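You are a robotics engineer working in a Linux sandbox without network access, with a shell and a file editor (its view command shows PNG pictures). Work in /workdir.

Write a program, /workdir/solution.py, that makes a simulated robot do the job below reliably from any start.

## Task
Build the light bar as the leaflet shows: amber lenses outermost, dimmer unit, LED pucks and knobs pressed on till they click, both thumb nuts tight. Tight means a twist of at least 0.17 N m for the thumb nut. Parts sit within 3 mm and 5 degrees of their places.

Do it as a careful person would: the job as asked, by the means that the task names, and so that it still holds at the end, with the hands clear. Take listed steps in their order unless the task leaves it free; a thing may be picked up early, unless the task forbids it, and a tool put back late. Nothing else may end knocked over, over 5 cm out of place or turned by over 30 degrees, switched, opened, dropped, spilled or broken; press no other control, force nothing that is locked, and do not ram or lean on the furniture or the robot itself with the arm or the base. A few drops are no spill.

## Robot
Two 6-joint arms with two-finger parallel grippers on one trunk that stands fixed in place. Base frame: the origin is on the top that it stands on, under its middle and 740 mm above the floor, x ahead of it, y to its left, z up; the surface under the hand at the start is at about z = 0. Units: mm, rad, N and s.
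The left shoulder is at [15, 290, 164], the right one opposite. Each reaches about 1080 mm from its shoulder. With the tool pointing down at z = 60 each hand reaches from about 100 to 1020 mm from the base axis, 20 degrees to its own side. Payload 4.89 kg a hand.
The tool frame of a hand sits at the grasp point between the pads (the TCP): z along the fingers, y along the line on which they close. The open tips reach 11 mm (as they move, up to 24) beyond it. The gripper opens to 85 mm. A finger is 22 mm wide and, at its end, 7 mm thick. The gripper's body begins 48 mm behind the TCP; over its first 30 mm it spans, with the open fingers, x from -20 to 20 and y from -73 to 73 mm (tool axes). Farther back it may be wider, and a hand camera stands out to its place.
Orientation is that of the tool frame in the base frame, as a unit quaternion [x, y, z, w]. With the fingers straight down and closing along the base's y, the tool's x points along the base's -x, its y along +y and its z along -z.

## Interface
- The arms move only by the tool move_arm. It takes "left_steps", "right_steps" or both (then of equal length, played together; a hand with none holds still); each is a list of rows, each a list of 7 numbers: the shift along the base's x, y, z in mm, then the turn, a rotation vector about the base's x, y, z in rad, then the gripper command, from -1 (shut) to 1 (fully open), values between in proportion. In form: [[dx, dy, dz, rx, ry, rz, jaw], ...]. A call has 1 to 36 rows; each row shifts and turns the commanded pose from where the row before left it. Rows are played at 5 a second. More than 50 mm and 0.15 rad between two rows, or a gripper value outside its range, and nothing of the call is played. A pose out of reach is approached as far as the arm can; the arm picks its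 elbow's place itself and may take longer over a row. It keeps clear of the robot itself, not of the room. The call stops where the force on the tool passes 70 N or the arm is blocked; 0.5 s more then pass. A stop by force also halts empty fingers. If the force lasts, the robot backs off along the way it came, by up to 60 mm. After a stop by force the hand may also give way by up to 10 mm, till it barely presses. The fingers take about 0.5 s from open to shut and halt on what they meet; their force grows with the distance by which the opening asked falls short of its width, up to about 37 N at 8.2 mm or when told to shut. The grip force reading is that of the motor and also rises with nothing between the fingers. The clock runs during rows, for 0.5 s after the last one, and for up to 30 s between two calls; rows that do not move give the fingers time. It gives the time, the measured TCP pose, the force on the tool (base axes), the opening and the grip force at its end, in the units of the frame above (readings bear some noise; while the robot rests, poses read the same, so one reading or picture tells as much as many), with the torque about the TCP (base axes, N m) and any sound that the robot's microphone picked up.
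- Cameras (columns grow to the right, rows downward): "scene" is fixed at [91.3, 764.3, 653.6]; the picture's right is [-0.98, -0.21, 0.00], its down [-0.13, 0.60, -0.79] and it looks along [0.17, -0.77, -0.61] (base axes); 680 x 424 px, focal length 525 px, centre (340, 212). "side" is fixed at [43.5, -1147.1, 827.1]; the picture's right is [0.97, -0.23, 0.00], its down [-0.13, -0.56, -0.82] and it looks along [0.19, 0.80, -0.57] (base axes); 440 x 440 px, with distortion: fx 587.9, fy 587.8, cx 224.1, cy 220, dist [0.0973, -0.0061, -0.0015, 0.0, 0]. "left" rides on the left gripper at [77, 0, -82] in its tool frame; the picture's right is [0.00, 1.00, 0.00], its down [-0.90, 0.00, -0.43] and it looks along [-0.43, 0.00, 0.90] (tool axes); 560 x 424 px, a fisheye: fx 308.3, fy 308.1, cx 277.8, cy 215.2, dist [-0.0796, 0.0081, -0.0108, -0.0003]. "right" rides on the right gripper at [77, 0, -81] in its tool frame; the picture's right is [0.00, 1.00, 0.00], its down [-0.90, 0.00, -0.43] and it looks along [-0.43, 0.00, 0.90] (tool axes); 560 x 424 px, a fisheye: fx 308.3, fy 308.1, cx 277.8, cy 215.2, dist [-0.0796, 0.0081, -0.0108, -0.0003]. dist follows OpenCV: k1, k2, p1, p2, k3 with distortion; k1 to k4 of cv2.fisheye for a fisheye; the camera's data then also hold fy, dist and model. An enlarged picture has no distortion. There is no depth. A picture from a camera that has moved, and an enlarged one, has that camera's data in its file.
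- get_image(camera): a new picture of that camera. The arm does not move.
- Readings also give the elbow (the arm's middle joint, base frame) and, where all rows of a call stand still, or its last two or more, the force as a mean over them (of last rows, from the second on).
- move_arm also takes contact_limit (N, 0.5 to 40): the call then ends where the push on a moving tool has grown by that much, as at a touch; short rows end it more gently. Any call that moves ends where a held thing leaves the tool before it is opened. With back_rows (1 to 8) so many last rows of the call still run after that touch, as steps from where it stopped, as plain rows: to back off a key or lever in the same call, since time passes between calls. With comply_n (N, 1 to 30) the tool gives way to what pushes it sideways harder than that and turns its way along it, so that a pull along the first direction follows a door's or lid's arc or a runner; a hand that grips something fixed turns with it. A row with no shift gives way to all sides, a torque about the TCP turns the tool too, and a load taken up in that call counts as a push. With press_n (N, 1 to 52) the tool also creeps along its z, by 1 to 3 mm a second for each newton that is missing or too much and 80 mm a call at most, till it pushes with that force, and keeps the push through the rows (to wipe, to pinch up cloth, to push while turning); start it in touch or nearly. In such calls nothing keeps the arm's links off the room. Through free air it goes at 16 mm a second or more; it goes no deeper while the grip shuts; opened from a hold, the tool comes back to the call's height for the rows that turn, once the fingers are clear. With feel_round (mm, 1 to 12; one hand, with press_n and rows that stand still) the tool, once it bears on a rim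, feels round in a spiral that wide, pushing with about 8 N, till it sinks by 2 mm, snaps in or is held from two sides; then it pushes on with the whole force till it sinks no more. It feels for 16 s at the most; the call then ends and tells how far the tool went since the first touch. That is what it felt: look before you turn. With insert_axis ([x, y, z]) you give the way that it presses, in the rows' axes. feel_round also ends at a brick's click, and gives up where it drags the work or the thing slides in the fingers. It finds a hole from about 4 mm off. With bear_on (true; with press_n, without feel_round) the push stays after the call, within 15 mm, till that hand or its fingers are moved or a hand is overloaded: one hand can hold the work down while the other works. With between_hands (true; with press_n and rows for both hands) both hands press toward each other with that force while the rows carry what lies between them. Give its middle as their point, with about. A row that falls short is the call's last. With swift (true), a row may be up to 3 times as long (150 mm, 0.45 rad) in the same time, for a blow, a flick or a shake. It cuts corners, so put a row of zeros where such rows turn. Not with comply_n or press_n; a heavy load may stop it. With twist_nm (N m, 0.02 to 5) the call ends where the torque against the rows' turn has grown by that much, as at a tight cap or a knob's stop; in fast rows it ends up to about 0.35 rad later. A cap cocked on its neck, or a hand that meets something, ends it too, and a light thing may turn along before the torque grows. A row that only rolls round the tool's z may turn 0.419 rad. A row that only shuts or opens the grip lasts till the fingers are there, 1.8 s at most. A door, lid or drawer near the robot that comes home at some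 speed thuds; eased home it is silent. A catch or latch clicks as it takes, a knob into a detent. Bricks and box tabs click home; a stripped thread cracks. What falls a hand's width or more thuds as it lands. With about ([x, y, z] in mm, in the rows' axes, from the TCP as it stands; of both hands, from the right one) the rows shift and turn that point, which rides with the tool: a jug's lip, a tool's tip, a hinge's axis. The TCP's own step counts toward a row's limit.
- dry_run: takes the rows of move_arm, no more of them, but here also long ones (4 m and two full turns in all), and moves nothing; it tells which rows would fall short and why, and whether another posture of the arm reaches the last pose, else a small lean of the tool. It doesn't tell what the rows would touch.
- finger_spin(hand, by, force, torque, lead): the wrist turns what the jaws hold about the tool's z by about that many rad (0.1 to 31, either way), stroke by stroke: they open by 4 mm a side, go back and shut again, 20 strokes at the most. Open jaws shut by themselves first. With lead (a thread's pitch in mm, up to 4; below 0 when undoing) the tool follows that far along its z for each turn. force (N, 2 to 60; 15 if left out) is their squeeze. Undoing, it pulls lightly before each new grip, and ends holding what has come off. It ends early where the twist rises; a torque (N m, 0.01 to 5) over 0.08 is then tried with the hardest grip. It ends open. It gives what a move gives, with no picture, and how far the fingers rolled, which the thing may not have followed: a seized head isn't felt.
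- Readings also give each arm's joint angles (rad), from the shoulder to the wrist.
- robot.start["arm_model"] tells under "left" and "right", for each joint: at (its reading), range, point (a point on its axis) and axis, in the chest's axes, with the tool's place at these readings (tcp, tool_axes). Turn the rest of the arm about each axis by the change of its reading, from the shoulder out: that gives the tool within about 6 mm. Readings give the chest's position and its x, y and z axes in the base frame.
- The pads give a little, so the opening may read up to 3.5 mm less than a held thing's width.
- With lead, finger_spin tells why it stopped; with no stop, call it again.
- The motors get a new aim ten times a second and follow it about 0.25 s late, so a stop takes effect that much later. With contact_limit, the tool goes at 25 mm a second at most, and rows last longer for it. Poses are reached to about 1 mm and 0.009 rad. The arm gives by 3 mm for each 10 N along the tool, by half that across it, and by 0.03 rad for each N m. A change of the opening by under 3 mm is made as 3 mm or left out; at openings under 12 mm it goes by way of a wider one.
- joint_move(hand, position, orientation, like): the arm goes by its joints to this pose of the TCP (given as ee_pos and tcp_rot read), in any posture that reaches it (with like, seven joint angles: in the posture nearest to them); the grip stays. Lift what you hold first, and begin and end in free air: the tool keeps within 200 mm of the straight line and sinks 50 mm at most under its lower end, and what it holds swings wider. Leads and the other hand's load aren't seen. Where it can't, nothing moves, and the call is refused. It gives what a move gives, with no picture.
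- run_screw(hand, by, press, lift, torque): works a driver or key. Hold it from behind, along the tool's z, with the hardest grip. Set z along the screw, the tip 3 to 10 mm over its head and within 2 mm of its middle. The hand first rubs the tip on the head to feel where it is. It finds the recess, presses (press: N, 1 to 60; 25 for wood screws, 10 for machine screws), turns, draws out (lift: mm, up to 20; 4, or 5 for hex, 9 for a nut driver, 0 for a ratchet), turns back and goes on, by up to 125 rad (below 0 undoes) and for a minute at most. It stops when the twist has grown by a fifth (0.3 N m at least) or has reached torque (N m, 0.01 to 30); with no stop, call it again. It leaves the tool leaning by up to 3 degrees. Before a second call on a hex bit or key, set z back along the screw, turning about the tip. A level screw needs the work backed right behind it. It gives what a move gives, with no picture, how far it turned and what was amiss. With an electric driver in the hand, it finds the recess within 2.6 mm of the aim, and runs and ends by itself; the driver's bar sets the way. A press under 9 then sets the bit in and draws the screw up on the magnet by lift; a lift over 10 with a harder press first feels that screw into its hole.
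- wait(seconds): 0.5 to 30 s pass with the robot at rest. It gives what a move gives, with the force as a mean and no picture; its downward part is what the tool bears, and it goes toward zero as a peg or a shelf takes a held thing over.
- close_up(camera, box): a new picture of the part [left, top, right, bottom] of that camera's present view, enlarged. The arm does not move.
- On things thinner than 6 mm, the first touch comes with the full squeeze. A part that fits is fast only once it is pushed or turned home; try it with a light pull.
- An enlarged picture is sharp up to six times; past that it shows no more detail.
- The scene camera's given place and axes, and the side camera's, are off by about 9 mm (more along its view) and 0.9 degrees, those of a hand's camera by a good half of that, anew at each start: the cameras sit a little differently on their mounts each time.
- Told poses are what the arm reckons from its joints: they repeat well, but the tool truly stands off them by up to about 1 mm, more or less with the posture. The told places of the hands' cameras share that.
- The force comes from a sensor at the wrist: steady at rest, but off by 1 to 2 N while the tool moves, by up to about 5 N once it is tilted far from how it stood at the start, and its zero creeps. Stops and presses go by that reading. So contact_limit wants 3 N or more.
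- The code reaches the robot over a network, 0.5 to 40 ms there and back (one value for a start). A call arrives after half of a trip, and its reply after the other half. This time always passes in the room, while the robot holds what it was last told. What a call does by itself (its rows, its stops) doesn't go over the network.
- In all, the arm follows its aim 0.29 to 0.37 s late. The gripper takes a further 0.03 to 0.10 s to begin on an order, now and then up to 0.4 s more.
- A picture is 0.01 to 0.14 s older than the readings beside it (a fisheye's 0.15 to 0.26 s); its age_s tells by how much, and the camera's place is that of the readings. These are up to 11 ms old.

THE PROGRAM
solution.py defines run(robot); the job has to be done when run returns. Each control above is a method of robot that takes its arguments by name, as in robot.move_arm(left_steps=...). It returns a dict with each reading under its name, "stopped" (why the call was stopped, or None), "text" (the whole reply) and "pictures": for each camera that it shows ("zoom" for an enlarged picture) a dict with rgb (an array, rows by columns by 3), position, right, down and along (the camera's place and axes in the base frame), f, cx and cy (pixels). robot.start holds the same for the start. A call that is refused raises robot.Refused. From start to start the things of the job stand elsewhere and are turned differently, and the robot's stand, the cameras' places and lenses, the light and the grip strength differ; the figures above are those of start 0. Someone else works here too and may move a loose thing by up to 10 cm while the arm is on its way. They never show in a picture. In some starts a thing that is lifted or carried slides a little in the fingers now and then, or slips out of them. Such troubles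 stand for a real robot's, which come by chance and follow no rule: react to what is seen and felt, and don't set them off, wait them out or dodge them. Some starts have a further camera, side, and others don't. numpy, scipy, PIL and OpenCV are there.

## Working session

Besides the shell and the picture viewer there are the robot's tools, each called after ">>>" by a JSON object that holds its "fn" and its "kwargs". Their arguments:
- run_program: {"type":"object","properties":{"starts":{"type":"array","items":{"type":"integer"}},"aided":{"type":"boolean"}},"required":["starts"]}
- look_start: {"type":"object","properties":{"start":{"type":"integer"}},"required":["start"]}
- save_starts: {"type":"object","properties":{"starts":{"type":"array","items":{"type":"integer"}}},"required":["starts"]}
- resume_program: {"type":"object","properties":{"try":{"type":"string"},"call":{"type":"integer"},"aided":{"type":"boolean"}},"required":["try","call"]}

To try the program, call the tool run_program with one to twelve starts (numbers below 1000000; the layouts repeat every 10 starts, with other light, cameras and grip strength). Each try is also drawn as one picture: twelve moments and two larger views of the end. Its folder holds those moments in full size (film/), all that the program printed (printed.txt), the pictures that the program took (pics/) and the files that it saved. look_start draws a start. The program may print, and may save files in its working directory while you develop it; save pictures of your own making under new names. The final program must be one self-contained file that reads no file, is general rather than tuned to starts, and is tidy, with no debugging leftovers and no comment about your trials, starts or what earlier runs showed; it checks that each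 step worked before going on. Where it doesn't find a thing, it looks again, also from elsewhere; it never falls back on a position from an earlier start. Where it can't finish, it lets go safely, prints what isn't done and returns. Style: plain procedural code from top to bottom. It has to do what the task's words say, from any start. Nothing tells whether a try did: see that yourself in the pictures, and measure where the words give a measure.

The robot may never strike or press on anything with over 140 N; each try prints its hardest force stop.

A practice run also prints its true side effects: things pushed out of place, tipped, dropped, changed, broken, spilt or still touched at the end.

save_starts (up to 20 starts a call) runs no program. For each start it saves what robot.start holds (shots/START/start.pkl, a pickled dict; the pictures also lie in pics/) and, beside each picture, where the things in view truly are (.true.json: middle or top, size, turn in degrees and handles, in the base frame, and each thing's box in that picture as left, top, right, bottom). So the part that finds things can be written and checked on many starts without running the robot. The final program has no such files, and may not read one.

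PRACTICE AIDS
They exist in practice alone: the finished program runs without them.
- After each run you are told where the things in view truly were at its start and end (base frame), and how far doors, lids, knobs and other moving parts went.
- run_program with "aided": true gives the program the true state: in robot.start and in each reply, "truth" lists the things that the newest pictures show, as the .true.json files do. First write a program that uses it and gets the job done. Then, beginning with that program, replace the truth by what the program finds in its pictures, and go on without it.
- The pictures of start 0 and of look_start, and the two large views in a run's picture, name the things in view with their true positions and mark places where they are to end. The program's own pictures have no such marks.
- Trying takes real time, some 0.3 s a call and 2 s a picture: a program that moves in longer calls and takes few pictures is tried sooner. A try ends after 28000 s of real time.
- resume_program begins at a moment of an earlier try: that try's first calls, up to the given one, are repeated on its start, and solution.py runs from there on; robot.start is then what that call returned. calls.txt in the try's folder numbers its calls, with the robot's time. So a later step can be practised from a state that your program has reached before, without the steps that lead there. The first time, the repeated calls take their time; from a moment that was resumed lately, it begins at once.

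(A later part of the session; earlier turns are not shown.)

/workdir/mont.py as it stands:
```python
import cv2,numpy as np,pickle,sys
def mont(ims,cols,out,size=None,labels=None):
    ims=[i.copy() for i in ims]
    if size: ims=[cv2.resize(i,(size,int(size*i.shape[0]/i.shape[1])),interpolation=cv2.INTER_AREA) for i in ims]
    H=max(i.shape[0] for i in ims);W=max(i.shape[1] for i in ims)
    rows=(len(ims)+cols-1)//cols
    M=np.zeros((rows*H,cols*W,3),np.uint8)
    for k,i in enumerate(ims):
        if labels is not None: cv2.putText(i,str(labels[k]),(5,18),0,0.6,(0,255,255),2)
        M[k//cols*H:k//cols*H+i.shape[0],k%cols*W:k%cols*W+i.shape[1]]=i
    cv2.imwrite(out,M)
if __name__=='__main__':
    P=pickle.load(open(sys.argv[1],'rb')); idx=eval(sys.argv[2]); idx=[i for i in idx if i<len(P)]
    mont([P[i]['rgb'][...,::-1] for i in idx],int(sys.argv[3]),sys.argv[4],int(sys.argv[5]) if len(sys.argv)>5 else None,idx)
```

>>> {"fn": "run_program", "kwargs": {"starts": [190,191,192,193,194,195,196,197,198,199,181,188]}}

```text
start 190: the program ran to its end; ended at 1685 s after 854 calls; force stops 0; side effects: none; picture: runs/049_start190/film.png
truly, at the start (base frame, mm): heat sink middle [225.0, -32.0, 40.0], turned -97.0 degrees; reflector cup middle [286.0, 355.0, 21.0], turned -85.0 degrees; amber lens middle [225.0, -285.0, 13.0], turned -97.0 degrees; reflector cup middle [358.0, 363.0, 21.0], turned -85.0 degrees; opal lens middle [287.0, -368.0, 13.0], turned -97.0 degrees; reflector cup middle [362.0, 291.0, 21.0], turned -85.0 degrees; opal lens middle [214.0, -357.0, 13.0], turned -97.0 degrees; reflector cup middle [371.0, 218.0, 21.0], turned -85.0 degrees; amber lens middle [298.0, -293.0, 13.0], turned -97.0 degrees; light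 bar cover middle [354.0, -39.0, 23.0], turned -77.0 degrees; spacer sleeve middle [205.0, -432.0, 25.0], turned -97.0 degrees; spacer sleeve middle [264.0, -440.0, 25.0], turned -97.0 degrees; dimmer unit middle [211.0, 345.0, 32.0], turned -82.0 degrees; led puck middle [215.0, 267.0, 10.0], turned -85.0 degrees; led puck middle [224.0, 204.0, 10.0], turned -85.0 degrees; led puck middle [292.0, 207.0, 10.0], turned -85.0 degrees
truly, at the end (base frame, mm): heat sink middle [222.0, -33.0, 40.0], turned -98.0 degrees; reflector cup middle [215.0, -89.0, 41.0], turned -138.0 degrees; amber lens middle [209.0, -136.0, 61.0], turned -61.0 degrees; reflector cup middle [238.0, 70.0, 41.0], turned -138.0 degrees; opal lens middle [231.0, 22.0, 61.0], turned -45.0 degrees; reflector cup middle [208.0, -136.0, 41.0], turned -131.0 degrees; opal lens middle [215.0, -88.0, 61.0], turned -45.0 degrees; reflector cup middle [231.0, 22.0, 41.0], turned -125.0 degrees; amber lens middle [238.0, 70.0, 61.0], turned -61.0 degrees; light bar cover middle [223.0, -33.0, 47.0], turned -98.0 degrees; spacer sleeve middle [202.0, -172.0, 45.0], turned -31.0 degrees; dimmer unit middle [222.0, -33.0, 52.0], turned -98.0 degrees; led puck middle [214.0, -88.0, 30.0], turned -109.0 degrees; led puck middle [237.0, 70.0, 30.0], turned -109.0 degrees; led puck middle [230.0, 23.0, 30.0], turned -168.0 degrees; led puck middle [207.0, -136.0, 30.0], turned -123.0 degrees
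The light bar is built.

start 191: the program ran to its end; ended at 1828 s after 1019 calls; force stops 0; side effects: none; picture: runs/049_start191/film.png
truly, at the start (base frame, mm): heat sink middle [197.0, 114.0, 40.0], turned -96.0 degrees; reflector cup middle [360.0, 510.0, 21.0], turned -89.0 degrees; amber lens middle [184.0, -138.0, 13.0], turned -101.0 degrees; reflector cup middle [432.0, 513.0, 21.0], turned -89.0 degrees; opal lens middle [241.0, -224.0, 13.0], turned -101.0 degrees; reflector cup middle [431.0, 441.0, 21.0], turned -89.0 degrees; opal lens middle [168.0, -208.0, 13.0], turned -101.0 degrees; reflector cup middle [435.0, 368.0, 21.0], turned -89.0 degrees; amber lens middle [256.0, -150.0, 13.0], turned -101.0 degrees; light bar cover middle [382.0, 133.0, 23.0], turned -95.0 degrees; spacer sleeve middle [154.0, -283.0, 25.0], turned -101.0 degrees; spacer sleeve middle [213.0, -294.0, 25.0], turned -101.0 degrees; dimmer unit middle [284.0, 504.0, 32.0], turned -86.0 degrees; led puck middle [283.0, 426.0, 10.0], turned -89.0 degrees; led puck middle [288.0, 362.0, 10.0], turned -89.0 degrees; led puck middle [356.0, 362.0, 10.0], turned -89.0 degrees
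truly, at the end (base frame, mm): heat sink middle [193.0, 114.0, 40.0], turned -95.0 degrees; reflector cup middle [198.0, 170.0, 41.0], turned -169.0 degrees; amber lens middle [183.0, 11.0, 61.0], turned -91.0 degrees; reflector cup middle [184.0, 10.0, 41.0], turned -169.0 degrees; opal lens middle [198.0, 170.0, 61.0], turned -76.0 degrees; reflector cup middle [188.0, 58.0, 41.0], turned -125.0 degrees; opal lens middle [188.0, 58.0, 61.0], turned -76.0 degrees; reflector cup middle [202.0, 217.0, 41.0], turned -139.0 degrees; amber lens middle [202.0, 217.0, 61.0], turned 134.0 degrees; light bar cover middle [193.0, 114.0, 47.0], turned -95.0 degrees; spacer sleeve middle [180.0, -26.0, 45.0], turned -91.0 degrees; spacer sleeve middle [205.0, 255.0, 45.0], turned 148.0 degrees; dimmer unit middle [193.0, 114.0, 52.0], turned 85.0 degrees; led puck middle [184.0, 11.0, 30.0], turned -154.0 degrees; led puck middle [188.0, 58.0, 30.0], turned -138.0 degrees; led puck middle [202.0, 218.0, 30.0], turned -123.0 degrees
The light bar is built.

start 192: the program ran to its end; ended at 1501 s after 852 calls; force stops 0; side effects: none; picture: runs/049_start192/film.png
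truly, at the start (base frame, mm): heat sink middle [187.0, -82.0, 40.0], turned 88.0 degrees; reflector cup middle [261.0, 344.0, 21.0], turned -82.0 degrees; amber lens middle [292.0, -327.0, 13.0], turned -109.0 degrees; reflector cup middle [332.0, 357.0, 21.0], turned -82.0 degrees; opal lens middle [336.0, -421.0, 13.0], turned -109.0 degrees; reflector cup middle [341.0, 285.0, 21.0], turned -82.0 degrees; opal lens middle [266.0, -395.0, 13.0], turned -109.0 degrees; reflector cup middle [354.0, 214.0, 21.0], turned -82.0 degrees; amber lens middle [361.0, -349.0, 13.0], turned -109.0 degrees; light bar cover middle [356.0, -71.0, 23.0], turned 70.0 degrees; spacer sleeve middle [242.0, -467.0, 25.0], turned -109.0 degrees; spacer sleeve middle [299.0, -486.0, 25.0], turned -109.0 degrees; dimmer unit middle [187.0, 329.0, 32.0], turned -79.0 degrees; led puck middle [196.0, 252.0, 10.0], turned -82.0 degrees; led puck middle [209.0, 189.0, 10.0], turned -82.0 degrees; led puck middle [277.0, 197.0, 10.0], turned -82.0 degrees
truly, at the end (base frame, mm): heat sink middle [185.0, -82.0, 40.0], turned 87.0 degrees; reflector cup middle [188.0, -26.0, 41.0], turned -144.0 degrees; amber lens middle [181.0, -186.0, 61.0], turned -67.0 degrees; reflector cup middle [183.0, -137.0, 41.0], turned -144.0 degrees; opal lens middle [183.0, -137.0, 61.0], turned -36.0 degrees; reflector cup middle [180.0, -186.0, 41.0], turned -99.0 degrees; opal lens middle [189.0, -26.0, 61.0], turned -36.0 degrees; reflector cup middle [191.0, 22.0, 41.0], turned -129.0 degrees; amber lens middle [191.0, 22.0, 61.0], turned -51.0 degrees; light bar cover middle [185.0, -82.0, 47.0], turned 87.0 degrees; spacer sleeve middle [192.0, 58.0, 45.0], turned -7.0 degrees; spacer sleeve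 middle [179.0, -223.0, 45.0], turned -23.0 degrees; dimmer unit middle [185.0, -82.0, 52.0], turned -93.0 degrees; led puck middle [182.0, -138.0, 30.0], turned -100.0 degrees; led puck middle [188.0, -26.0, 30.0], turned -99.0 degrees; led puck middle [190.0, 22.0, 30.0], turned -114.0 degrees
The light bar is built.

start 193: the program ran to its end; ended at 2183 s after 1150 calls; force stops 0; side effects: none; picture: runs/049_start193/film.png
truly, at the start (base frame, mm): heat sink middle [251.0, -71.0, 40.0], turned -96.0 degrees; reflector cup middle [266.0, 348.0, 21.0], turned -93.0 degrees; amber lens middle [219.0, -342.0, 13.0], turned -97.0 degrees; reflector cup middle [338.0, 347.0, 21.0], turned -93.0 degrees; opal lens middle [281.0, -424.0, 13.0], turned -97.0 degrees; reflector cup middle [332.0, 275.0, 21.0], turned -93.0 degrees; opal lens middle [208.0, -413.0, 13.0], turned -97.0 degrees; reflector cup middle [332.0, 202.0, 21.0], turned -93.0 degrees; amber lens middle [291.0, -349.0, 13.0], turned -97.0 degrees; light bar cover middle [387.0, -102.0, 23.0], turned -96.0 degrees; spacer sleeve middle [199.0, -489.0, 25.0], turned -97.0 degrees; spacer sleeve middle [258.0, -496.0, 25.0], turned -97.0 degrees; dimmer unit middle [190.0, 348.0, 32.0], turned -90.0 degrees; led puck middle [184.0, 270.0, 10.0], turned -93.0 degrees; led puck middle [185.0, 206.0, 10.0], turned -93.0 degrees; led puck middle [253.0, 201.0, 10.0], turned -93.0 degrees
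truly, at the end (base frame, mm): heat sink middle [250.0, -72.0, 40.0], turned -96.0 degrees; reflector cup middle [244.0, -128.0, 41.0], turned -144.0 degrees; amber lens middle [239.0, -175.0, 61.0], turned -73.0 degrees; reflector cup middle [256.0, -16.0, 41.0], turned -143.0 degrees; opal lens middle [256.0, -16.0, 61.0], turned -28.0 degrees; reflector cup middle [239.0, -175.0, 41.0], turned -128.0 degrees; opal lens middle [245.0, -127.0, 61.0], turned -43.0 degrees; reflector cup middle [261.0, 31.0, 41.0], turned -113.0 degrees; amber lens middle [261.0, 31.0, 61.0], turned -42.0 degrees; light bar cover middle [250.0, -72.0, 47.0], turned -96.0 degrees; spacer sleeve middle [236.0, -212.0, 45.0], turned 3.0 degrees; spacer sleeve middle [264.0, 69.0, 45.0], turned -14.0 degrees; dimmer unit middle [250.0, -72.0, 52.0], turned -96.0 degrees; led puck middle [260.0, 32.0, 30.0], turned -113.0 degrees; led puck middle [255.0, -16.0, 30.0], turned -114.0 degrees; led puck middle [244.0, -128.0, 30.0], turned -129.0 degrees
The cover slipped out of the fingers.
The light bar is built.

start 194: the program ran to its end; ended at 1544 s after 838 calls; force stops 0; side effects: none; picture: runs/049_start194/film.png
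truly, at the start (base frame, mm): heat sink middle [229.0, 11.0, 40.0], turned -89.0 degrees; reflector cup middle [278.0, 410.0, 21.0], turned -90.0 degrees; amber lens middle [223.0, -301.0, 13.0], turned -64.0 degrees; reflector cup middle [350.0, 412.0, 21.0], turned -90.0 degrees; opal lens middle [321.0, -335.0, 13.0], turned -64.0 degrees; reflector cup middle [348.0, 340.0, 21.0], turned -90.0 degrees; opal lens middle [253.0, -366.0, 13.0], turned -64.0 degrees; reflector cup middle [350.0, 267.0, 21.0], turned -90.0 degrees; amber lens middle [288.0, -267.0, 13.0], turned -64.0 degrees; light bar cover middle [356.0, 5.0, 23.0], turned -86.0 degrees; spacer sleeve middle [287.0, -434.0, 25.0], turned -64.0 degrees; spacer sleeve middle [341.0, -408.0, 25.0], turned -64.0 degrees; dimmer unit middle [202.0, 406.0, 32.0], turned -87.0 degrees; led puck middle [199.0, 328.0, 10.0], turned -90.0 degrees; led puck middle [203.0, 264.0, 10.0], turned -90.0 degrees; led puck middle [271.0, 262.0, 10.0], turned -90.0 degrees
truly, at the end (base frame, mm): heat sink middle [227.0, 9.0, 40.0], turned -90.0 degrees; reflector cup middle [228.0, -47.0, 41.0], turned -165.0 degrees; amber lens middle [228.0, -95.0, 61.0], turned -34.0 degrees; reflector cup middle [228.0, -95.0, 41.0], turned -165.0 degrees; opal lens middle [228.0, -46.0, 61.0], turned -19.0 degrees; reflector cup middle [227.0, 65.0, 41.0], turned -135.0 degrees; opal lens middle [228.0, 65.0, 61.0], turned -4.0 degrees; reflector cup middle [227.0, 114.0, 41.0], turned -120.0 degrees; amber lens middle [227.0, 114.0, 61.0], turned -12.0 degrees; light bar cover middle [227.0, 9.0, 47.0], turned -90.0 degrees; spacer sleeve middle [228.0, -132.0, 45.0], turned 12.0 degrees; spacer sleeve middle [227.0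, 150.0, 45.0], turned 11.0 degrees; dimmer unit middle [227.0, 9.0, 52.0], turned -89.0 degrees; led puck middle [227.0, 113.0, 30.0], turned -120.0 degrees; led puck middle [228.0, -47.0, 30.0], turned -135.0 degrees; led puck middle [228.0, -95.0, 30.0], turned -135.0 degrees
The light bar is built.

start 195: the program ran to its end; ended at 1370 s after 751 calls; force stops 0; side effects: none; picture: runs/049_start195/film.png
truly, at the start (base frame, mm): heat sink middle [272.0, 18.0, 40.0], turned -90.0 degrees; reflector cup middle [345.0, 435.0, 21.0], turned -100.0 degrees; amber lens middle [195.0, -278.0, 13.0], turned -87.0 degrees; reflector cup middle [416.0, 424.0, 21.0], turned -100.0 degrees; opal lens middle [271.0, -348.0, 13.0], turned -87.0 degrees; reflector cup middle [401.0, 354.0, 21.0], turned -100.0 degrees; opal lens middle [197.0, -350.0, 13.0], turned -87.0 degrees; reflector cup middle [391.0, 281.0, 21.0], turned -100.0 degrees; amber lens middle [268.0, -272.0, 13.0], turned -87.0 degrees; light bar cover middle [412.0, 6.0, 23.0], turned -113.0 degrees; spacer sleeve middle [201.0, -426.0, 25.0], turned -87.0 degrees; spacer sleeve middle [261.0, -423.0, 25.0], turned -87.0 degrees; dimmer unit middle [269.0, 444.0, 32.0], turned -97.0 degrees; led puck middle [253.0, 368.0, 10.0], turned -100.0 degrees; led puck middle [246.0, 304.0, 10.0], turned -100.0 degrees; led puck middle [313.0, 290.0, 10.0], turned -100.0 degrees
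truly, at the end (base frame, mm): heat sink middle [270.0, 17.0, 40.0], turned -90.0 degrees; reflector cup middle [269.0, -87.0, 41.0], turned -161.0 degrees; amber lens middle [271.0, 122.0, 61.0], turned -57.0 degrees; reflector cup middle [270.0, 73.0, 41.0], turned -161.0 degrees; opal lens middle [270.0, -38.0, 61.0], turned -43.0 degrees; reflector cup middle [271.0, 121.0, 41.0], turned -146.0 degrees; opal lens middle [271.0, 73.0, 61.0], turned -57.0 degrees; reflector cup middle [269.0, -38.0, 41.0], turned -146.0 degrees; amber lens middle [270.0, -87.0, 61.0], turned -58.0 degrees; light bar cover middle [269.0, 17.0, 47.0], turned -90.0 degrees; spacer sleeve middle [269.0, -124.0, 45.0], turned -13.0 degrees; spacer sleeve middle [271.0, 159.0, 45.0], turned -14.0 degrees; dimmer unit middle [270.0, 17.0, 52.0], turned -91.0 degrees; led puck middle [271.0, 121.0, 30.0], turned -146.0 degrees; led puck middle [269.0, -39.0, 30.0], turned -131.0 degrees; led puck middle [269.0, -87.0, 30.0], turned -131.0 degrees
The light bar is built.

start 196: the program ran to its end; ended at 1581 s after 831 calls; force stops 0; side effects: none; picture: runs/049_start196/film.png
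truly, at the start (base frame, mm): heat sink middle [235.0, -92.0, 40.0], turned -88.0 degrees; reflector cup middle [240.0, 300.0, 21.0], turned -89.0 degrees; amber lens middle [254.0, -344.0, 13.0], turned -84.0 degrees; reflector cup middle [312.0, 303.0, 21.0], turned -89.0 degrees; opal lens middle [333.0, -411.0, 13.0], turned -84.0 degrees; reflector cup middle [311.0, 231.0, 21.0], turned -89.0 degrees; opal lens middle [259.0, -416.0, 13.0], turned -84.0 degrees; reflector cup middle [315.0, 158.0, 21.0], turned -89.0 degrees; amber lens middle [327.0, -335.0, 13.0], turned -84.0 degrees; light bar cover middle [392.0, -77.0, 23.0], turned -81.0 degrees; spacer sleeve middle [266.0, -492.0, 25.0], turned -84.0 degrees; spacer sleeve middle [326.0, -486.0, 25.0], turned -84.0 degrees; dimmer unit middle [164.0, 296.0, 32.0], turned -86.0 degrees; led puck middle [163.0, 218.0, 10.0], turned -89.0 degrees; led puck middle [168.0, 154.0, 10.0], turned -89.0 degrees; led puck middle [236.0, 152.0, 10.0], turned -89.0 degrees
truly, at the end (base frame, mm): heat sink middle [235.0, -92.0, 40.0], turned -88.0 degrees; reflector cup middle [233.0, -36.0, 41.0], turned -132.0 degrees; amber lens middle [239.0, -196.0, 61.0], turned -37.0 degrees; reflector cup middle [232.0, 12.0, 41.0], turned -132.0 degrees; opal lens middle [237.0, -147.0, 61.0], turned -22.0 degrees; reflector cup middle [239.0, -196.0, 41.0], turned -132.0 degrees; opal lens middle [233.0, -36.0, 61.0], turned -22.0 degrees; reflector cup middle [237.0, -147.0, 41.0], turned -117.0 degrees; amber lens middle [232.0, 11.0, 61.0], turned -37.0 degrees; light bar cover middle [392.0, -77.0, 23.0], turned -81.0 degrees; spacer sleeve middle [241.0, -233.0, 45.0], turned 8.0 degrees; spacer sleeve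 middle [230.0, 49.0, 45.0], turned 8.0 degrees; dimmer unit middle [235.0, -92.0, 52.0], turned -88.0 degrees; led puck middle [232.0, 12.0, 30.0], turned -86.0 degrees; led puck middle [239.0, -196.0, 30.0], turned -101.0 degrees; led puck middle [237.0, -148.0, 30.0], turned -101.0 degrees
Not done: cover, thumb nut, thumb nut, knob, knob

start 197: the program ran to its end; ended at 2269 s after 1282 calls; force stops 0; side effects: none; picture: runs/049_start197/film.png
truly, at the start (base frame, mm): heat sink middle [255.0, 12.0, 40.0], turned -89.0 degrees; reflector cup middle [277.0, 445.0, 21.0], turned -66.0 degrees; amber lens middle [259.0, -229.0, 13.0], turned -101.0 degrees; reflector cup middle [342.0, 477.0, 21.0], turned -66.0 degrees; opal lens middle [315.0, -316.0, 13.0], turned -101.0 degrees; reflector cup middle [369.0, 410.0, 21.0], turned -66.0 degrees; opal lens middle [243.0, -300.0, 13.0], turned -101.0 degrees; reflector cup middle [402.0, 345.0, 21.0], turned -66.0 degrees; amber lens middle [331.0, -242.0, 13.0], turned -101.0 degrees; light bar cover middle [429.0, 10.0, 23.0], turned 100.0 degrees; spacer sleeve middle [227.0, -374.0, 25.0], turned -101.0 degrees; spacer sleeve middle [286.0, -386.0, 25.0], turned -101.0 degrees; dimmer unit middle [209.0, 411.0, 32.0], turned -63.0 degrees; led puck middle [239.0, 339.0, 10.0], turned -66.0 degrees; led puck middle [269.0, 282.0, 10.0], turned -66.0 degrees; led puck middle [332.0, 308.0, 10.0], turned -66.0 degrees
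truly, at the end (base frame, mm): heat sink middle [254.0, 12.0, 40.0], turned -89.0 degrees; reflector cup middle [256.0, -93.0, 41.0], turned -139.0 degrees; amber lens middle [256.0, -92.0, 61.0], turned -71.0 degrees; reflector cup middle [254.0, 68.0, 41.0], turned -140.0 degrees; opal lens middle [255.0, 68.0, 61.0], turned -56.0 degrees; reflector cup middle [255.0, -44.0, 41.0], turned -140.0 degrees; opal lens middle [255.0, -43.0, 61.0], turned 120.0 degrees; reflector cup middle [254.0, 116.0, 41.0], turned -110.0 degrees; amber lens middle [254.0, 116.0, 61.0], turned -56.0 degrees; light bar cover middle [254.0, 11.0, 47.0], turned 90.0 degrees; spacer sleeve middle [256.0, -130.0, 45.0], turned -41.0 degrees; spacer sleeve middle [253.0, 153.0, 45.0], turned -82.0 degrees; dimmer unit middle [254.0, 12.0, 52.0], turned -89.0 degrees; led puck middle [253.0, 116.0, 30.0], turned -94.0 degrees; led puck middle [253.0, 68.0, 30.0], turned -109.0 degrees; led puck middle [255.0, -92.0, 30.0], turned -124.0 degrees
The opal lens slipped out of the fingers.
The light bar is built.

start 198: the program ran to its end; ended at 1420 s after 685 calls; force stops 0; side effects: none; picture: runs/049_start198/film.png
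truly, at the start (base frame, mm): heat sink middle [181.0, -70.0, 40.0], turned 117.0 degrees; reflector cup middle [330.0, 360.0, 21.0], turned -102.0 degrees; amber lens middle [253.0, -302.0, 13.0], turned -92.0 degrees; reflector cup middle [401.0, 347.0, 21.0], turned -102.0 degrees; opal lens middle [323.0, -378.0, 13.0], turned -92.0 degrees; reflector cup middle [384.0, 277.0, 21.0], turned -102.0 degrees; opal lens middle [249.0, -374.0, 13.0], turned -92.0 degrees; reflector cup middle [371.0, 205.0, 21.0], turned -102.0 degrees; amber lens middle [326.0, -302.0, 13.0], turned -92.0 degrees; light bar cover middle [392.0, -32.0, 23.0], turned -93.0 degrees; spacer sleeve middle [246.0, -450.0, 25.0], turned -92.0 degrees; spacer sleeve middle [306.0, -452.0, 25.0], turned -92.0 degrees; dimmer unit middle [255.0, 372.0, 32.0], turned -99.0 degrees; led puck middle [236.0, 296.0, 10.0], turned -102.0 degrees; led puck middle [227.0, 233.0, 10.0], turned -102.0 degrees; led puck middle [293.0, 217.0, 10.0], turned -102.0 degrees
truly, at the end (base frame, mm): heat sink middle [200.0, -55.0, 40.0], turned 96.0 degrees; reflector cup middle [206.0, -111.0, 41.0], turned -157.0 degrees; amber lens middle [211.0, -159.0, 61.0], turned -56.0 degrees; reflector cup middle [191.0, 48.0, 41.0], turned -157.0 degrees; opal lens middle [206.0, -111.0, 61.0], turned -43.0 degrees; reflector cup middle [211.0, -159.0, 41.0], turned -137.0 degrees; opal lens middle [195.0, 0.0, 61.0], turned -42.0 degrees; reflector cup middle [195.0, 0.0, 41.0], turned -141.0 degrees; amber lens middle [191.0, 48.0, 61.0], turned -57.0 degrees; light bar cover middle [201.0, -55.0, 47.0], turned -84.0 degrees; spacer sleeve middle [187.0, 85.0, 45.0], turned 3.0 degrees; spacer sleeve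 middle [214.0, -196.0, 45.0], turned 3.0 degrees; dimmer unit middle [200.0, -55.0, 52.0], turned 95.0 degrees; led puck middle [190.0, 48.0, 30.0], turned -141.0 degrees; led puck middle [195.0, 0.0, 30.0], turned -126.0 degrees; led puck middle [210.0, -159.0, 30.0], turned -117.0 degrees
The light bar is built.

start 199: the program ran to its end; ended at 1419 s after 819 calls; force stops 0; side effects: none; picture: runs/049_start199/film.png
truly, at the start (base frame, mm): heat sink middle [227.0, 21.0, 40.0], turned -95.0 degrees; reflector cup middle [280.0, 434.0, 21.0], turned -87.0 degrees; amber lens middle [236.0, -255.0, 13.0], turned -105.0 degrees; reflector cup middle [352.0, 440.0, 21.0], turned -87.0 degrees; opal lens middle [287.0, -345.0, 13.0], turned -105.0 degrees; reflector cup middle [354.0, 368.0, 21.0], turned -87.0 degrees; opal lens middle [216.0, -324.0, 13.0], turned -105.0 degrees; reflector cup middle [361.0, 295.0, 21.0], turned -87.0 degrees; amber lens middle [307.0, -272.0, 13.0], turned -105.0 degrees; light bar cover middle [364.0, 49.0, 23.0], turned -100.0 degrees; spacer sleeve middle [197.0, -398.0, 25.0], turned -105.0 degrees; spacer sleeve middle [255.0, -413.0, 25.0], turned -105.0 degrees; dimmer unit middle [205.0, 425.0, 32.0], turned -84.0 degrees; led puck middle [207.0, 347.0, 10.0], turned -87.0 degrees; led puck middle [215.0, 284.0, 10.0], turned -87.0 degrees; led puck middle [283.0, 285.0, 10.0], turned -87.0 degrees
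truly, at the end (base frame, mm): heat sink middle [223.0, 20.0, 40.0], turned -94.0 degrees; reflector cup middle [215.0, -84.0, 41.0], turned -166.0 degrees; amber lens middle [215.0, -84.0, 61.0], turned -79.0 degrees; reflector cup middle [219.0, -37.0, 41.0], turned -151.0 degrees; opal lens middle [227.0, 76.0, 61.0], turned -49.0 degrees; reflector cup middle [230.0, 123.0, 41.0], turned -136.0 degrees; opal lens middle [219.0, -36.0, 61.0], turned -63.0 degrees; reflector cup middle [227.0, 76.0, 41.0], turned -135.0 degrees; amber lens middle [230.0, 124.0, 61.0], turned -63.0 degrees; light bar cover middle [222.0, 19.0, 47.0], turned -94.0 degrees; spacer sleeve middle [233.0, 161.0, 45.0], turned -48.0 degrees; spacer sleeve middle [212.0, -121.0, 45.0], turned -33.0 degrees; dimmer unit middle [223.0, 20.0, 52.0], turned -94.0 degrees; led puck middle [230.0, 123.0, 30.0], turned -120.0 degrees; led puck middle [219.0, -36.0, 30.0], turned -106.0 degrees; led puck middle [215.0, -84.0, 30.0], turned -121.0 degrees
The light bar is built.

start 181: the program ran to its end; ended at 1227 s after 1594 calls; force stops 0; side effects: none; picture: runs/049_start181/film.png
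truly, at the start (base frame, mm): heat sink middle [197.0, 114.0, 40.0], turned -96.0 degrees; reflector cup middle [360.0, 510.0, 21.0], turned -89.0 degrees; amber lens middle [184.0, -138.0, 13.0], turned -101.0 degrees; reflector cup middle [432.0, 513.0, 21.0], turned -89.0 degrees; opal lens middle [241.0, -224.0, 13.0], turned -101.0 degrees; reflector cup middle [431.0, 441.0, 21.0], turned -89.0 degrees; opal lens middle [168.0, -208.0, 13.0], turned -101.0 degrees; reflector cup middle [435.0, 368.0, 21.0], turned -89.0 degrees; amber lens middle [256.0, -150.0, 13.0], turned -101.0 degrees; light bar cover middle [382.0, 133.0, 23.0], turned -95.0 degrees; spacer sleeve middle [154.0, -283.0, 25.0], turned -101.0 degrees; spacer sleeve middle [213.0, -294.0, 25.0], turned -101.0 degrees; dimmer unit middle [284.0, 504.0, 32.0], turned -86.0 degrees; led puck middle [283.0, 426.0, 10.0], turned -89.0 degrees; led puck middle [288.0, 362.0, 10.0], turned -89.0 degrees; led puck middle [356.0, 362.0, 10.0], turned -89.0 degrees
truly, at the end (base frame, mm): heat sink middle [197.0, 114.0, 40.0], turned -96.0 degrees; reflector cup middle [208.0, 217.0, 41.0], turned -155.0 degrees; amber lens middle [184.0, -138.0, 13.0], turned -101.0 degrees; reflector cup middle [203.0, 170.0, 41.0], turned -172.0 degrees; opal lens middle [241.0, -224.0, 13.0], turned -101.0 degrees; reflector cup middle [188.0, 10.0, 41.0], turned -155.0 degrees; opal lens middle [168.0, -208.0, 13.0], turned -101.0 degrees; reflector cup middle [192.0, 58.0, 41.0], turned -154.0 degrees; amber lens middle [381.0, -76.0, 9.0], turned -79.0 degrees; light bar cover middle [382.0, 133.0, 23.0], turned -95.0 degrees; spacer sleeve middle [154.0, -283.0, 25.0], turned -101.0 degrees; spacer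 sleeve middle [213.0, -294.0, 25.0], turned -101.0 degrees; dimmer unit middle [197.0, 114.0, 52.0], turned -96.0 degrees; led puck middle [192.0, 58.0, 30.0], turned -155.0 degrees; led puck middle [203.0, 170.0, 30.0], turned -154.0 degrees; led puck middle [207.0, 218.0, 30.0], turned -124.0 degrees
Not done: amber lens, amber lens, opal lens, opal lens, spacer sleeve, spacer sleeve, cover, thumb nut, thumb nut, knob, knob

start 188: the program ran to its end; ended at 1414 s after 667 calls; force stops 0; side effects: none; picture: runs/049_start188/film.png
truly, at the start (base frame, mm): heat sink middle [181.0, -70.0, 40.0], turned 117.0 degrees; reflector cup middle [330.0, 360.0, 21.0], turned -102.0 degrees; amber lens middle [253.0, -302.0, 13.0], turned -92.0 degrees; reflector cup middle [401.0, 347.0, 21.0], turned -102.0 degrees; opal lens middle [323.0, -378.0, 13.0], turned -92.0 degrees; reflector cup middle [384.0, 277.0, 21.0], turned -102.0 degrees; opal lens middle [249.0, -374.0, 13.0], turned -92.0 degrees; reflector cup middle [371.0, 205.0, 21.0], turned -102.0 degrees; amber lens middle [326.0, -302.0, 13.0], turned -92.0 degrees; light bar cover middle [392.0, -32.0, 23.0], turned -93.0 degrees; spacer sleeve middle [246.0, -450.0, 25.0], turned -92.0 degrees; spacer sleeve middle [306.0, -452.0, 25.0], turned -92.0 degrees; dimmer unit middle [255.0, 372.0, 32.0], turned -99.0 degrees; led puck middle [236.0, 296.0, 10.0], turned -102.0 degrees; led puck middle [227.0, 233.0, 10.0], turned -102.0 degrees; led puck middle [293.0, 217.0, 10.0], turned -102.0 degrees
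truly, at the end (base frame, mm): heat sink middle [202.0, -57.0, 40.0], turned 97.0 degrees; reflector cup middle [209.0, -113.0, 41.0], turned -158.0 degrees; amber lens middle [216.0, -160.0, 61.0], turned -69.0 degrees; reflector cup middle [190.0, 47.0, 41.0], turned -155.0 degrees; opal lens middle [210.0, -113.0, 61.0], turned -40.0 degrees; reflector cup middle [215.0, -160.0, 41.0], turned -139.0 degrees; opal lens middle [196.0, -1.0, 61.0], turned -40.0 degrees; reflector cup middle [196.0, -1.0, 41.0], turned -140.0 degrees; amber lens middle [190.0, 47.0, 61.0], turned -55.0 degrees; light bar cover middle [203.0, -57.0, 47.0], turned -83.0 degrees; spacer sleeve middle [185.0, 83.0, 45.0], turned 21.0 degrees; spacer sleeve middle [219.0, -196.0, 45.0], turned 5.0 degrees; dimmer unit middle [202.0, -57.0, 52.0], turned 97.0 degrees; led puck middle [190.0, 47.0, 30.0], turned -139.0 degrees; led puck middle [215.0, -160.0, 30.0], turned -125.0 degrees; led puck middle [195.0, -1.0, 30.0], turned -125.0 degrees
The light bar is built.
```

```bash
cd /workdir && cp old/v9/solution.py solution.py && cp old/v9/p*.py . 2>/dev/null; ls old/v9; wc solution.py; diff old/v9/solution.py old/v10/solution.py; python3 -c "import ast;ast.parse(open('solution.py').read())"; nproc; uptime
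```

```text
p1_shapes.py
p2_vision.py
p3_motion.py
p4_task.py
solution.py
 1590  9067 69694 solution.py
322a323
> GRIPPED_LEVEL = np.array([3, 1, 3, 0.005, 0.005, 0.005])
610a612,615
> def height_over(job, hand, goal):
>     return tool_pose(job, hand)[2, 3] - goal[2, 3]
> 
> 
689,690c694,696
<     inward = heading(bearing(job, hand, goal)) * (-2 if job.held else -8)
<     poses = arc_to(job, hand, above) + [goal, frame(inward) @ goal, frame(inward) @ above]
---
>     spare = 2 if job.held else 8
>     inward = frame(-spare * heading(bearing(job, hand, goal)))
>     poses = arc_to(job, hand, above) + [raised(goal, -0.7 * spare), inward @ goal, inward @ above]
1024a1031
>     rivals = [fit(view, [part], job.bar, pads, GRIPPED_LEVEL, 1.5)]
1028,1030c1035,1038
<             for result in locate(view, slid, job.bar, 10, 0, GRIPPED, 1, pads):
<                 if result.score > best.score + 8:
<                     best = result
---
>             rivals += locate(view, slid, job.bar, 10, 0, GRIPPED, 1, pads)
>     for rival in rivals:
>         if rival.score > best.score + 8:
>             best = rival
1181c1189
<     above = raised(goal, tool_pose(job, hand)[2, 3] - goal[2, 3] - 4)
---
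>     above = raised(goal, height_over(job, hand, goal) - 4)
1339,1340c1347,1348
<         touched = not move(job, hand, [raised(goal, -9)], 1.0, contact_limit=10)
<         if touched and tool_pose(job, hand)[2, 3] - goal[2, 3] > step.rest:
---
>         halted = not move(job, hand, [raised(goal, -9)], 1.0, contact_limit=10) or height_over(job, hand, goal) > -4
>         if halted and height_over(job, hand, goal) > step.rest:
1344c1352
<         if touched and tool_pose(job, hand)[2, 3] - goal[2, 3] < step.rest or is_fast(job):
---
>         if halted and height_over(job, hand, goal) < step.rest or is_fast(job):
2
 12:57:36 up 21:56,  0 users,  load average: 0.25, 0.37, 1.75
```

```bash
cd /workdir && ls; ls -d */ | head -30; cat seq.py | head -30
```

```text
__pycache__
build.sh
cal0.pkl
dev.py
ends.py
explib.py
held.pkl
main.py
meas.py
mkres.py
mont.py
nuts.py
o0.txt
o1.txt
old
p1_shapes.py
p2_vision.py
p3_motion.py
p4_task.py
pics
plot.py
rep.py
runs
seq.py
shots
show.py
solution.py
start0
state137.txt
summ.py
t1.py
t10.py
t11.py
t12.py
t13.py
t14.py
t15.py
t16.py
t17.py
t18.py
t19.py
t2.py
t20.py
t21.py
t22.py
t23.py
t24.py
t25.py
t26.py
t27.py
t28.py
t3.py
t30.py
t31.py
t32.py
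t33.py
t34.py
t35.py
t36.py
t37.py
t38.py
t39.py
t4.py
t40.py
t41.py
t42.py
t43.py
t44.py
t5.py
t6.py
t7.py
t8.py
t9.py
tlib.py
trace.txt
v
wide.py
x1.py
x2.py
x3.py
x4.py
x5.py
x6.py
x7.py
x8.py
x9.py
__pycache__/
old/
pics/
runs/
shots/
start0/
v/
import sys,glob,re,cv2
from mont import mont
z=sorted(glob.glob(f'runs/{int(sys.argv[1]):03d}_start{sys.argv[2]}/pics/*zoom.png'),key=lambda p:int(re.search(r'(\d+)_zoom',p)[1]))
idx=[i for i in eval(sys.argv[3]) if i<len(z)]
mont([cv2.imread(z[i]) for i in idx],int(sys.argv[4]),'v/a.png',int(sys.argv[5]),[str(i) for i in idx])
```

```bash
cd /workdir && sed -n 560,760p solution.py
```

```text
    marked = np.zeros((len(ys), len(xs)), np.uint8)
    for view in views:
        mask = tinted(view.image, tint).astype(np.uint8)
        for pose, (a, b, half_height) in known + view.gripper[-6:]:
            corners = project(view, points_on([(pose, (a + 3, (b or a) + 3, half_height + 1))]))
            cv2.fillConvexPoly(mask, cv2.convexHull(corners.astype(np.int32)), 0)
        pixels = project(view, points).astype(np.float32).reshape(*marked.shape, 2)
        marked |= cv2.remap(mask, pixels, None, cv2.INTER_NEAREST)
    marked = cv2.morphologyEx(marked, cv2.MORPH_OPEN, np.ones((3, 3), np.uint8))
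    found = []
    for outline in cv2.findContours(marked, cv2.RETR_EXTERNAL, cv2.CHAIN_APPROX_SIMPLE)[0]:
        middle, sides, angle = cv2.minAreaRect(outline)
        yaw = wrapped(angle * DEGREE, np.pi / 2)
        a, b = np.array(sides if abs(np.sin(angle * DEGREE - yaw)) < 0.5 else sides[::-1]) * cell / 2
        place = (*(np.array(middle) * cell + (xs[0], ys[0])), TRAY_RIM / 2)
        found.append((upright(place, yaw), (a, b, TRAY_RIM / 2)))
    return found


def walls_of(trays):
    walls = []
    for pose, (a, b, height) in trays:
        for sign in (1, -1):
            walls += [(pose @ frame((sign * (a - 4), 0, 0)), (4, b, height)),
                      (pose @ frame((0, sign * (b - 4), 0)), (a, 4, height))]
    return walls


def backdrop_of(grey_patches):
    """Solids for the leaflet, which leans back from the front of its patch, and for the wall behind it."""
    for pose, (a, b, height) in grey_patches:
        if pose[0, 3] > 430 and b > 100:
            foot = pose @ frame((-a, 0, -height), (0, 35 * DEGREE, 0))
            return [(foot @ frame((100, 0, 160)), (100, min(b, 225), 160)), block(100, 900, 0, 330, foot[0, 3] + 290)]
    return []

# ---------------------------------------------------------------- moving

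def note(job, reply):
    job.reply = reply
    job.is_home |= "snap" in reply["text"] or "click" in reply["text"]


def tool_pose(job, hand):
    return frame(job.reply[f"{hand}_ee_pos"], Rotation.from_quat(job.reply[f"{hand}_tcp_rot"]).as_rotvec())


def opening(job, hand):
    return job.reply[f"{hand}_gripper_width"]


def is_at(job, hand, goal, tolerance):
    return norm(change_between(tool_pose(job, hand), goal) * (1, 1, 1, 80, 80, 80)) < tolerance


def rows_through(job, hand, poses, step, turn_step):
    start = job.aim[hand] if is_at(job, hand, job.aim[hand], 2) else tool_pose(job, hand)
    rows = []
    for pose in poses:
        change = change_between(start, pose)
        count = int(max(norm(change[:3]) / step, norm(change[3:]) / turn_step)) + 1
        rows += [(change / count).tolist() + [job.jaw[hand]]] * count
        start = pose
    return rows


def play(job, hand, rows, **options):
    """Plays rows; True if nothing stopped them."""
    for first in range(0, len(rows), 36):
        note(job, job.robot.move_arm(**{f"{hand}_steps": rows[first:first + 36]}, **options))
        if job.reply["stopped"]:
            return False
    return True


def move(job, hand, poses, step=30.0, **options):
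    """Moves through poses. The joints go in small steps, so the aim is averaged with the reading."""
    done = play(job, hand, rows_through(job, hand, poses, step, 0.12), **options)
    error = 0.3 * change_between(poses[-1], tool_pose(job, hand))
    job.aim[hand] = frame(turn=error[3:]) @ poses[-1]
    job.aim[hand][:3, 3] = poses[-1][:3, 3] + error[:3]
    return done


def stand_still(job, hand, count, **options):
    return play(job, hand, [[0.0] * 6 + [job.jaw[hand]]] * count, **options)


def set_jaw(job, hand, width):
    """Sets the opening for the moves to come."""
    job.jaw[hand] = float(np.clip(2 * width / OPEN - 1, -1, 1))


def open_to(job, hand, width):
    set_jaw(job, hand, width)
    stand_still(job, hand, 3)
    return opening(job, hand)


def bearing(job, hand, pose):
    """The direction from the arm's foot to a pose."""
    x, y = pose[:2, 3] - job.foot[hand]
    return np.arctan2(y, x)


def arc_to(job, hand, goal):
    """Poses on the way round the arm's foot, with the wrist turning inside its range."""
    ends = (tool_pose(job, hand), goal)
    polar = np.array([(norm(end[:2, 3] - job.foot[hand]), bearing(job, hand, end), end[2, 3],
                       wrapped(yaw_of(end) - bearing(job, hand, end))) for end in ends])
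    swing = polar[1, 1] + polar[1, 3] - polar[0, 1] - polar[0, 3]
    lean = turn_of(upright((0, 0, 0), -swing) @ goal @ inv(ends[0]))
    poses = []
    for share in np.linspace(0, 1, 7)[1:-1]:
        radius, angle, z, _ = polar[0] + share * (polar[1] - polar[0])
        pose = upright((0, 0, 0), share * swing) @ frame(turn=share * lean) @ ends[0]
        pose[:3, 3] = np.array([*job.foot[hand], z]) + radius * heading(angle)
        while gap(points_on(gripper_solids(pose, OPEN)), job.backdrop).min() < 10:
            pose = raised(pose, 20)
        poses.append(pose)
    return poses + [goal]


def travel(job, hand, goal):
    return move(job, hand, arc_to(job, hand, goal)) and is_at(job, hand, goal, 5)


def can_reach(job, hand, above, goal):
    """Whether the arm gets to a goal by way of a pose above it, with more to spare while empty."""
    inward = heading(bearing(job, hand, goal)) * (-2 if job.held else -8)
    poses = arc_to(job, hand, above) + [goal, frame(inward) @ goal, frame(inward) @ above]
    reply = job.robot.dry_run(**{f"{hand}_steps": rows_through(job, hand, poses, 1000, 3)})
    return "would fall short" not in reply["text"]


def held_things(job):
    if not job.held:
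        return []
    return [thing(job.held.kind, tool_pose(job, job.held.hand) @ job.held.grip)]


def still_holds(job):
    """Whether the part is still between the fingers; if not, notes where it was lost."""
    if job.held and opening(job, job.held.hand) < 0.5 * job.held.width:
        print(f"The {job.held.kind} slipped out of the fingers.")
        job.lost_at.insert(0, middle_of(held_things(job)[0])[:2])
        job.held = None
    return job.held is not None


def force_at_rest(job, hand):
    note(job, job.robot.wait(seconds=0.5))
    return job.reply[f"{hand}_contact_force"][2]


def is_fast(job):
    """Tries the held part with a light pull; True, with the hand back where it was, if it doesn't come away."""
    hand = job.held.hand
    start = tool_pose(job, hand)
    move(job, hand, [raised(start, 8)], 2)
    if force_at_rest(job, hand) > job.tare - 3.5:
        return False
    move(job, hand, [start], 2)
    return True


def rise(job, hand):
    """Lifts the fingertips, and what they hold, above everything on the table."""
    for _ in range(3):
        tool = tool_pose(job, hand)
        lowest = tool[2, 3] - 28
        if still_holds(job) and job.held.hand == hand:
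            lowest = base_of(held_things(job)[0])[2]
        if lowest < CARRY_HEIGHT - 3:
            move(job, hand, [raised(tool, by) for by in (2, 6, 14, max(CARRY_HEIGHT - lowest, 14))], 20)


def side_of(hand):
    return 1 if hand == "left" else -1


def park(job, hand):
    goal = pointing_down((340, 400 * side_of(hand), 340), 0, 10 * DEGREE)
    if not is_at(job, hand, goal, 10):
        rise(job, hand)
        travel(job, hand, goal)


def make_room(job, hand):
    """Readies a hand for travel, with the other one out of its way."""
    rise(job, hand)
    park(job, HANDS[hand == "left"])


def nearest_first(point):
    return sorted(HANDS, key=lambda hand: -side_of(hand) * point[1])


def obstacles(job):
    return POST + job.backdrop + walls_of(job.trays) + solids_of(job.bar + job.loose)
```

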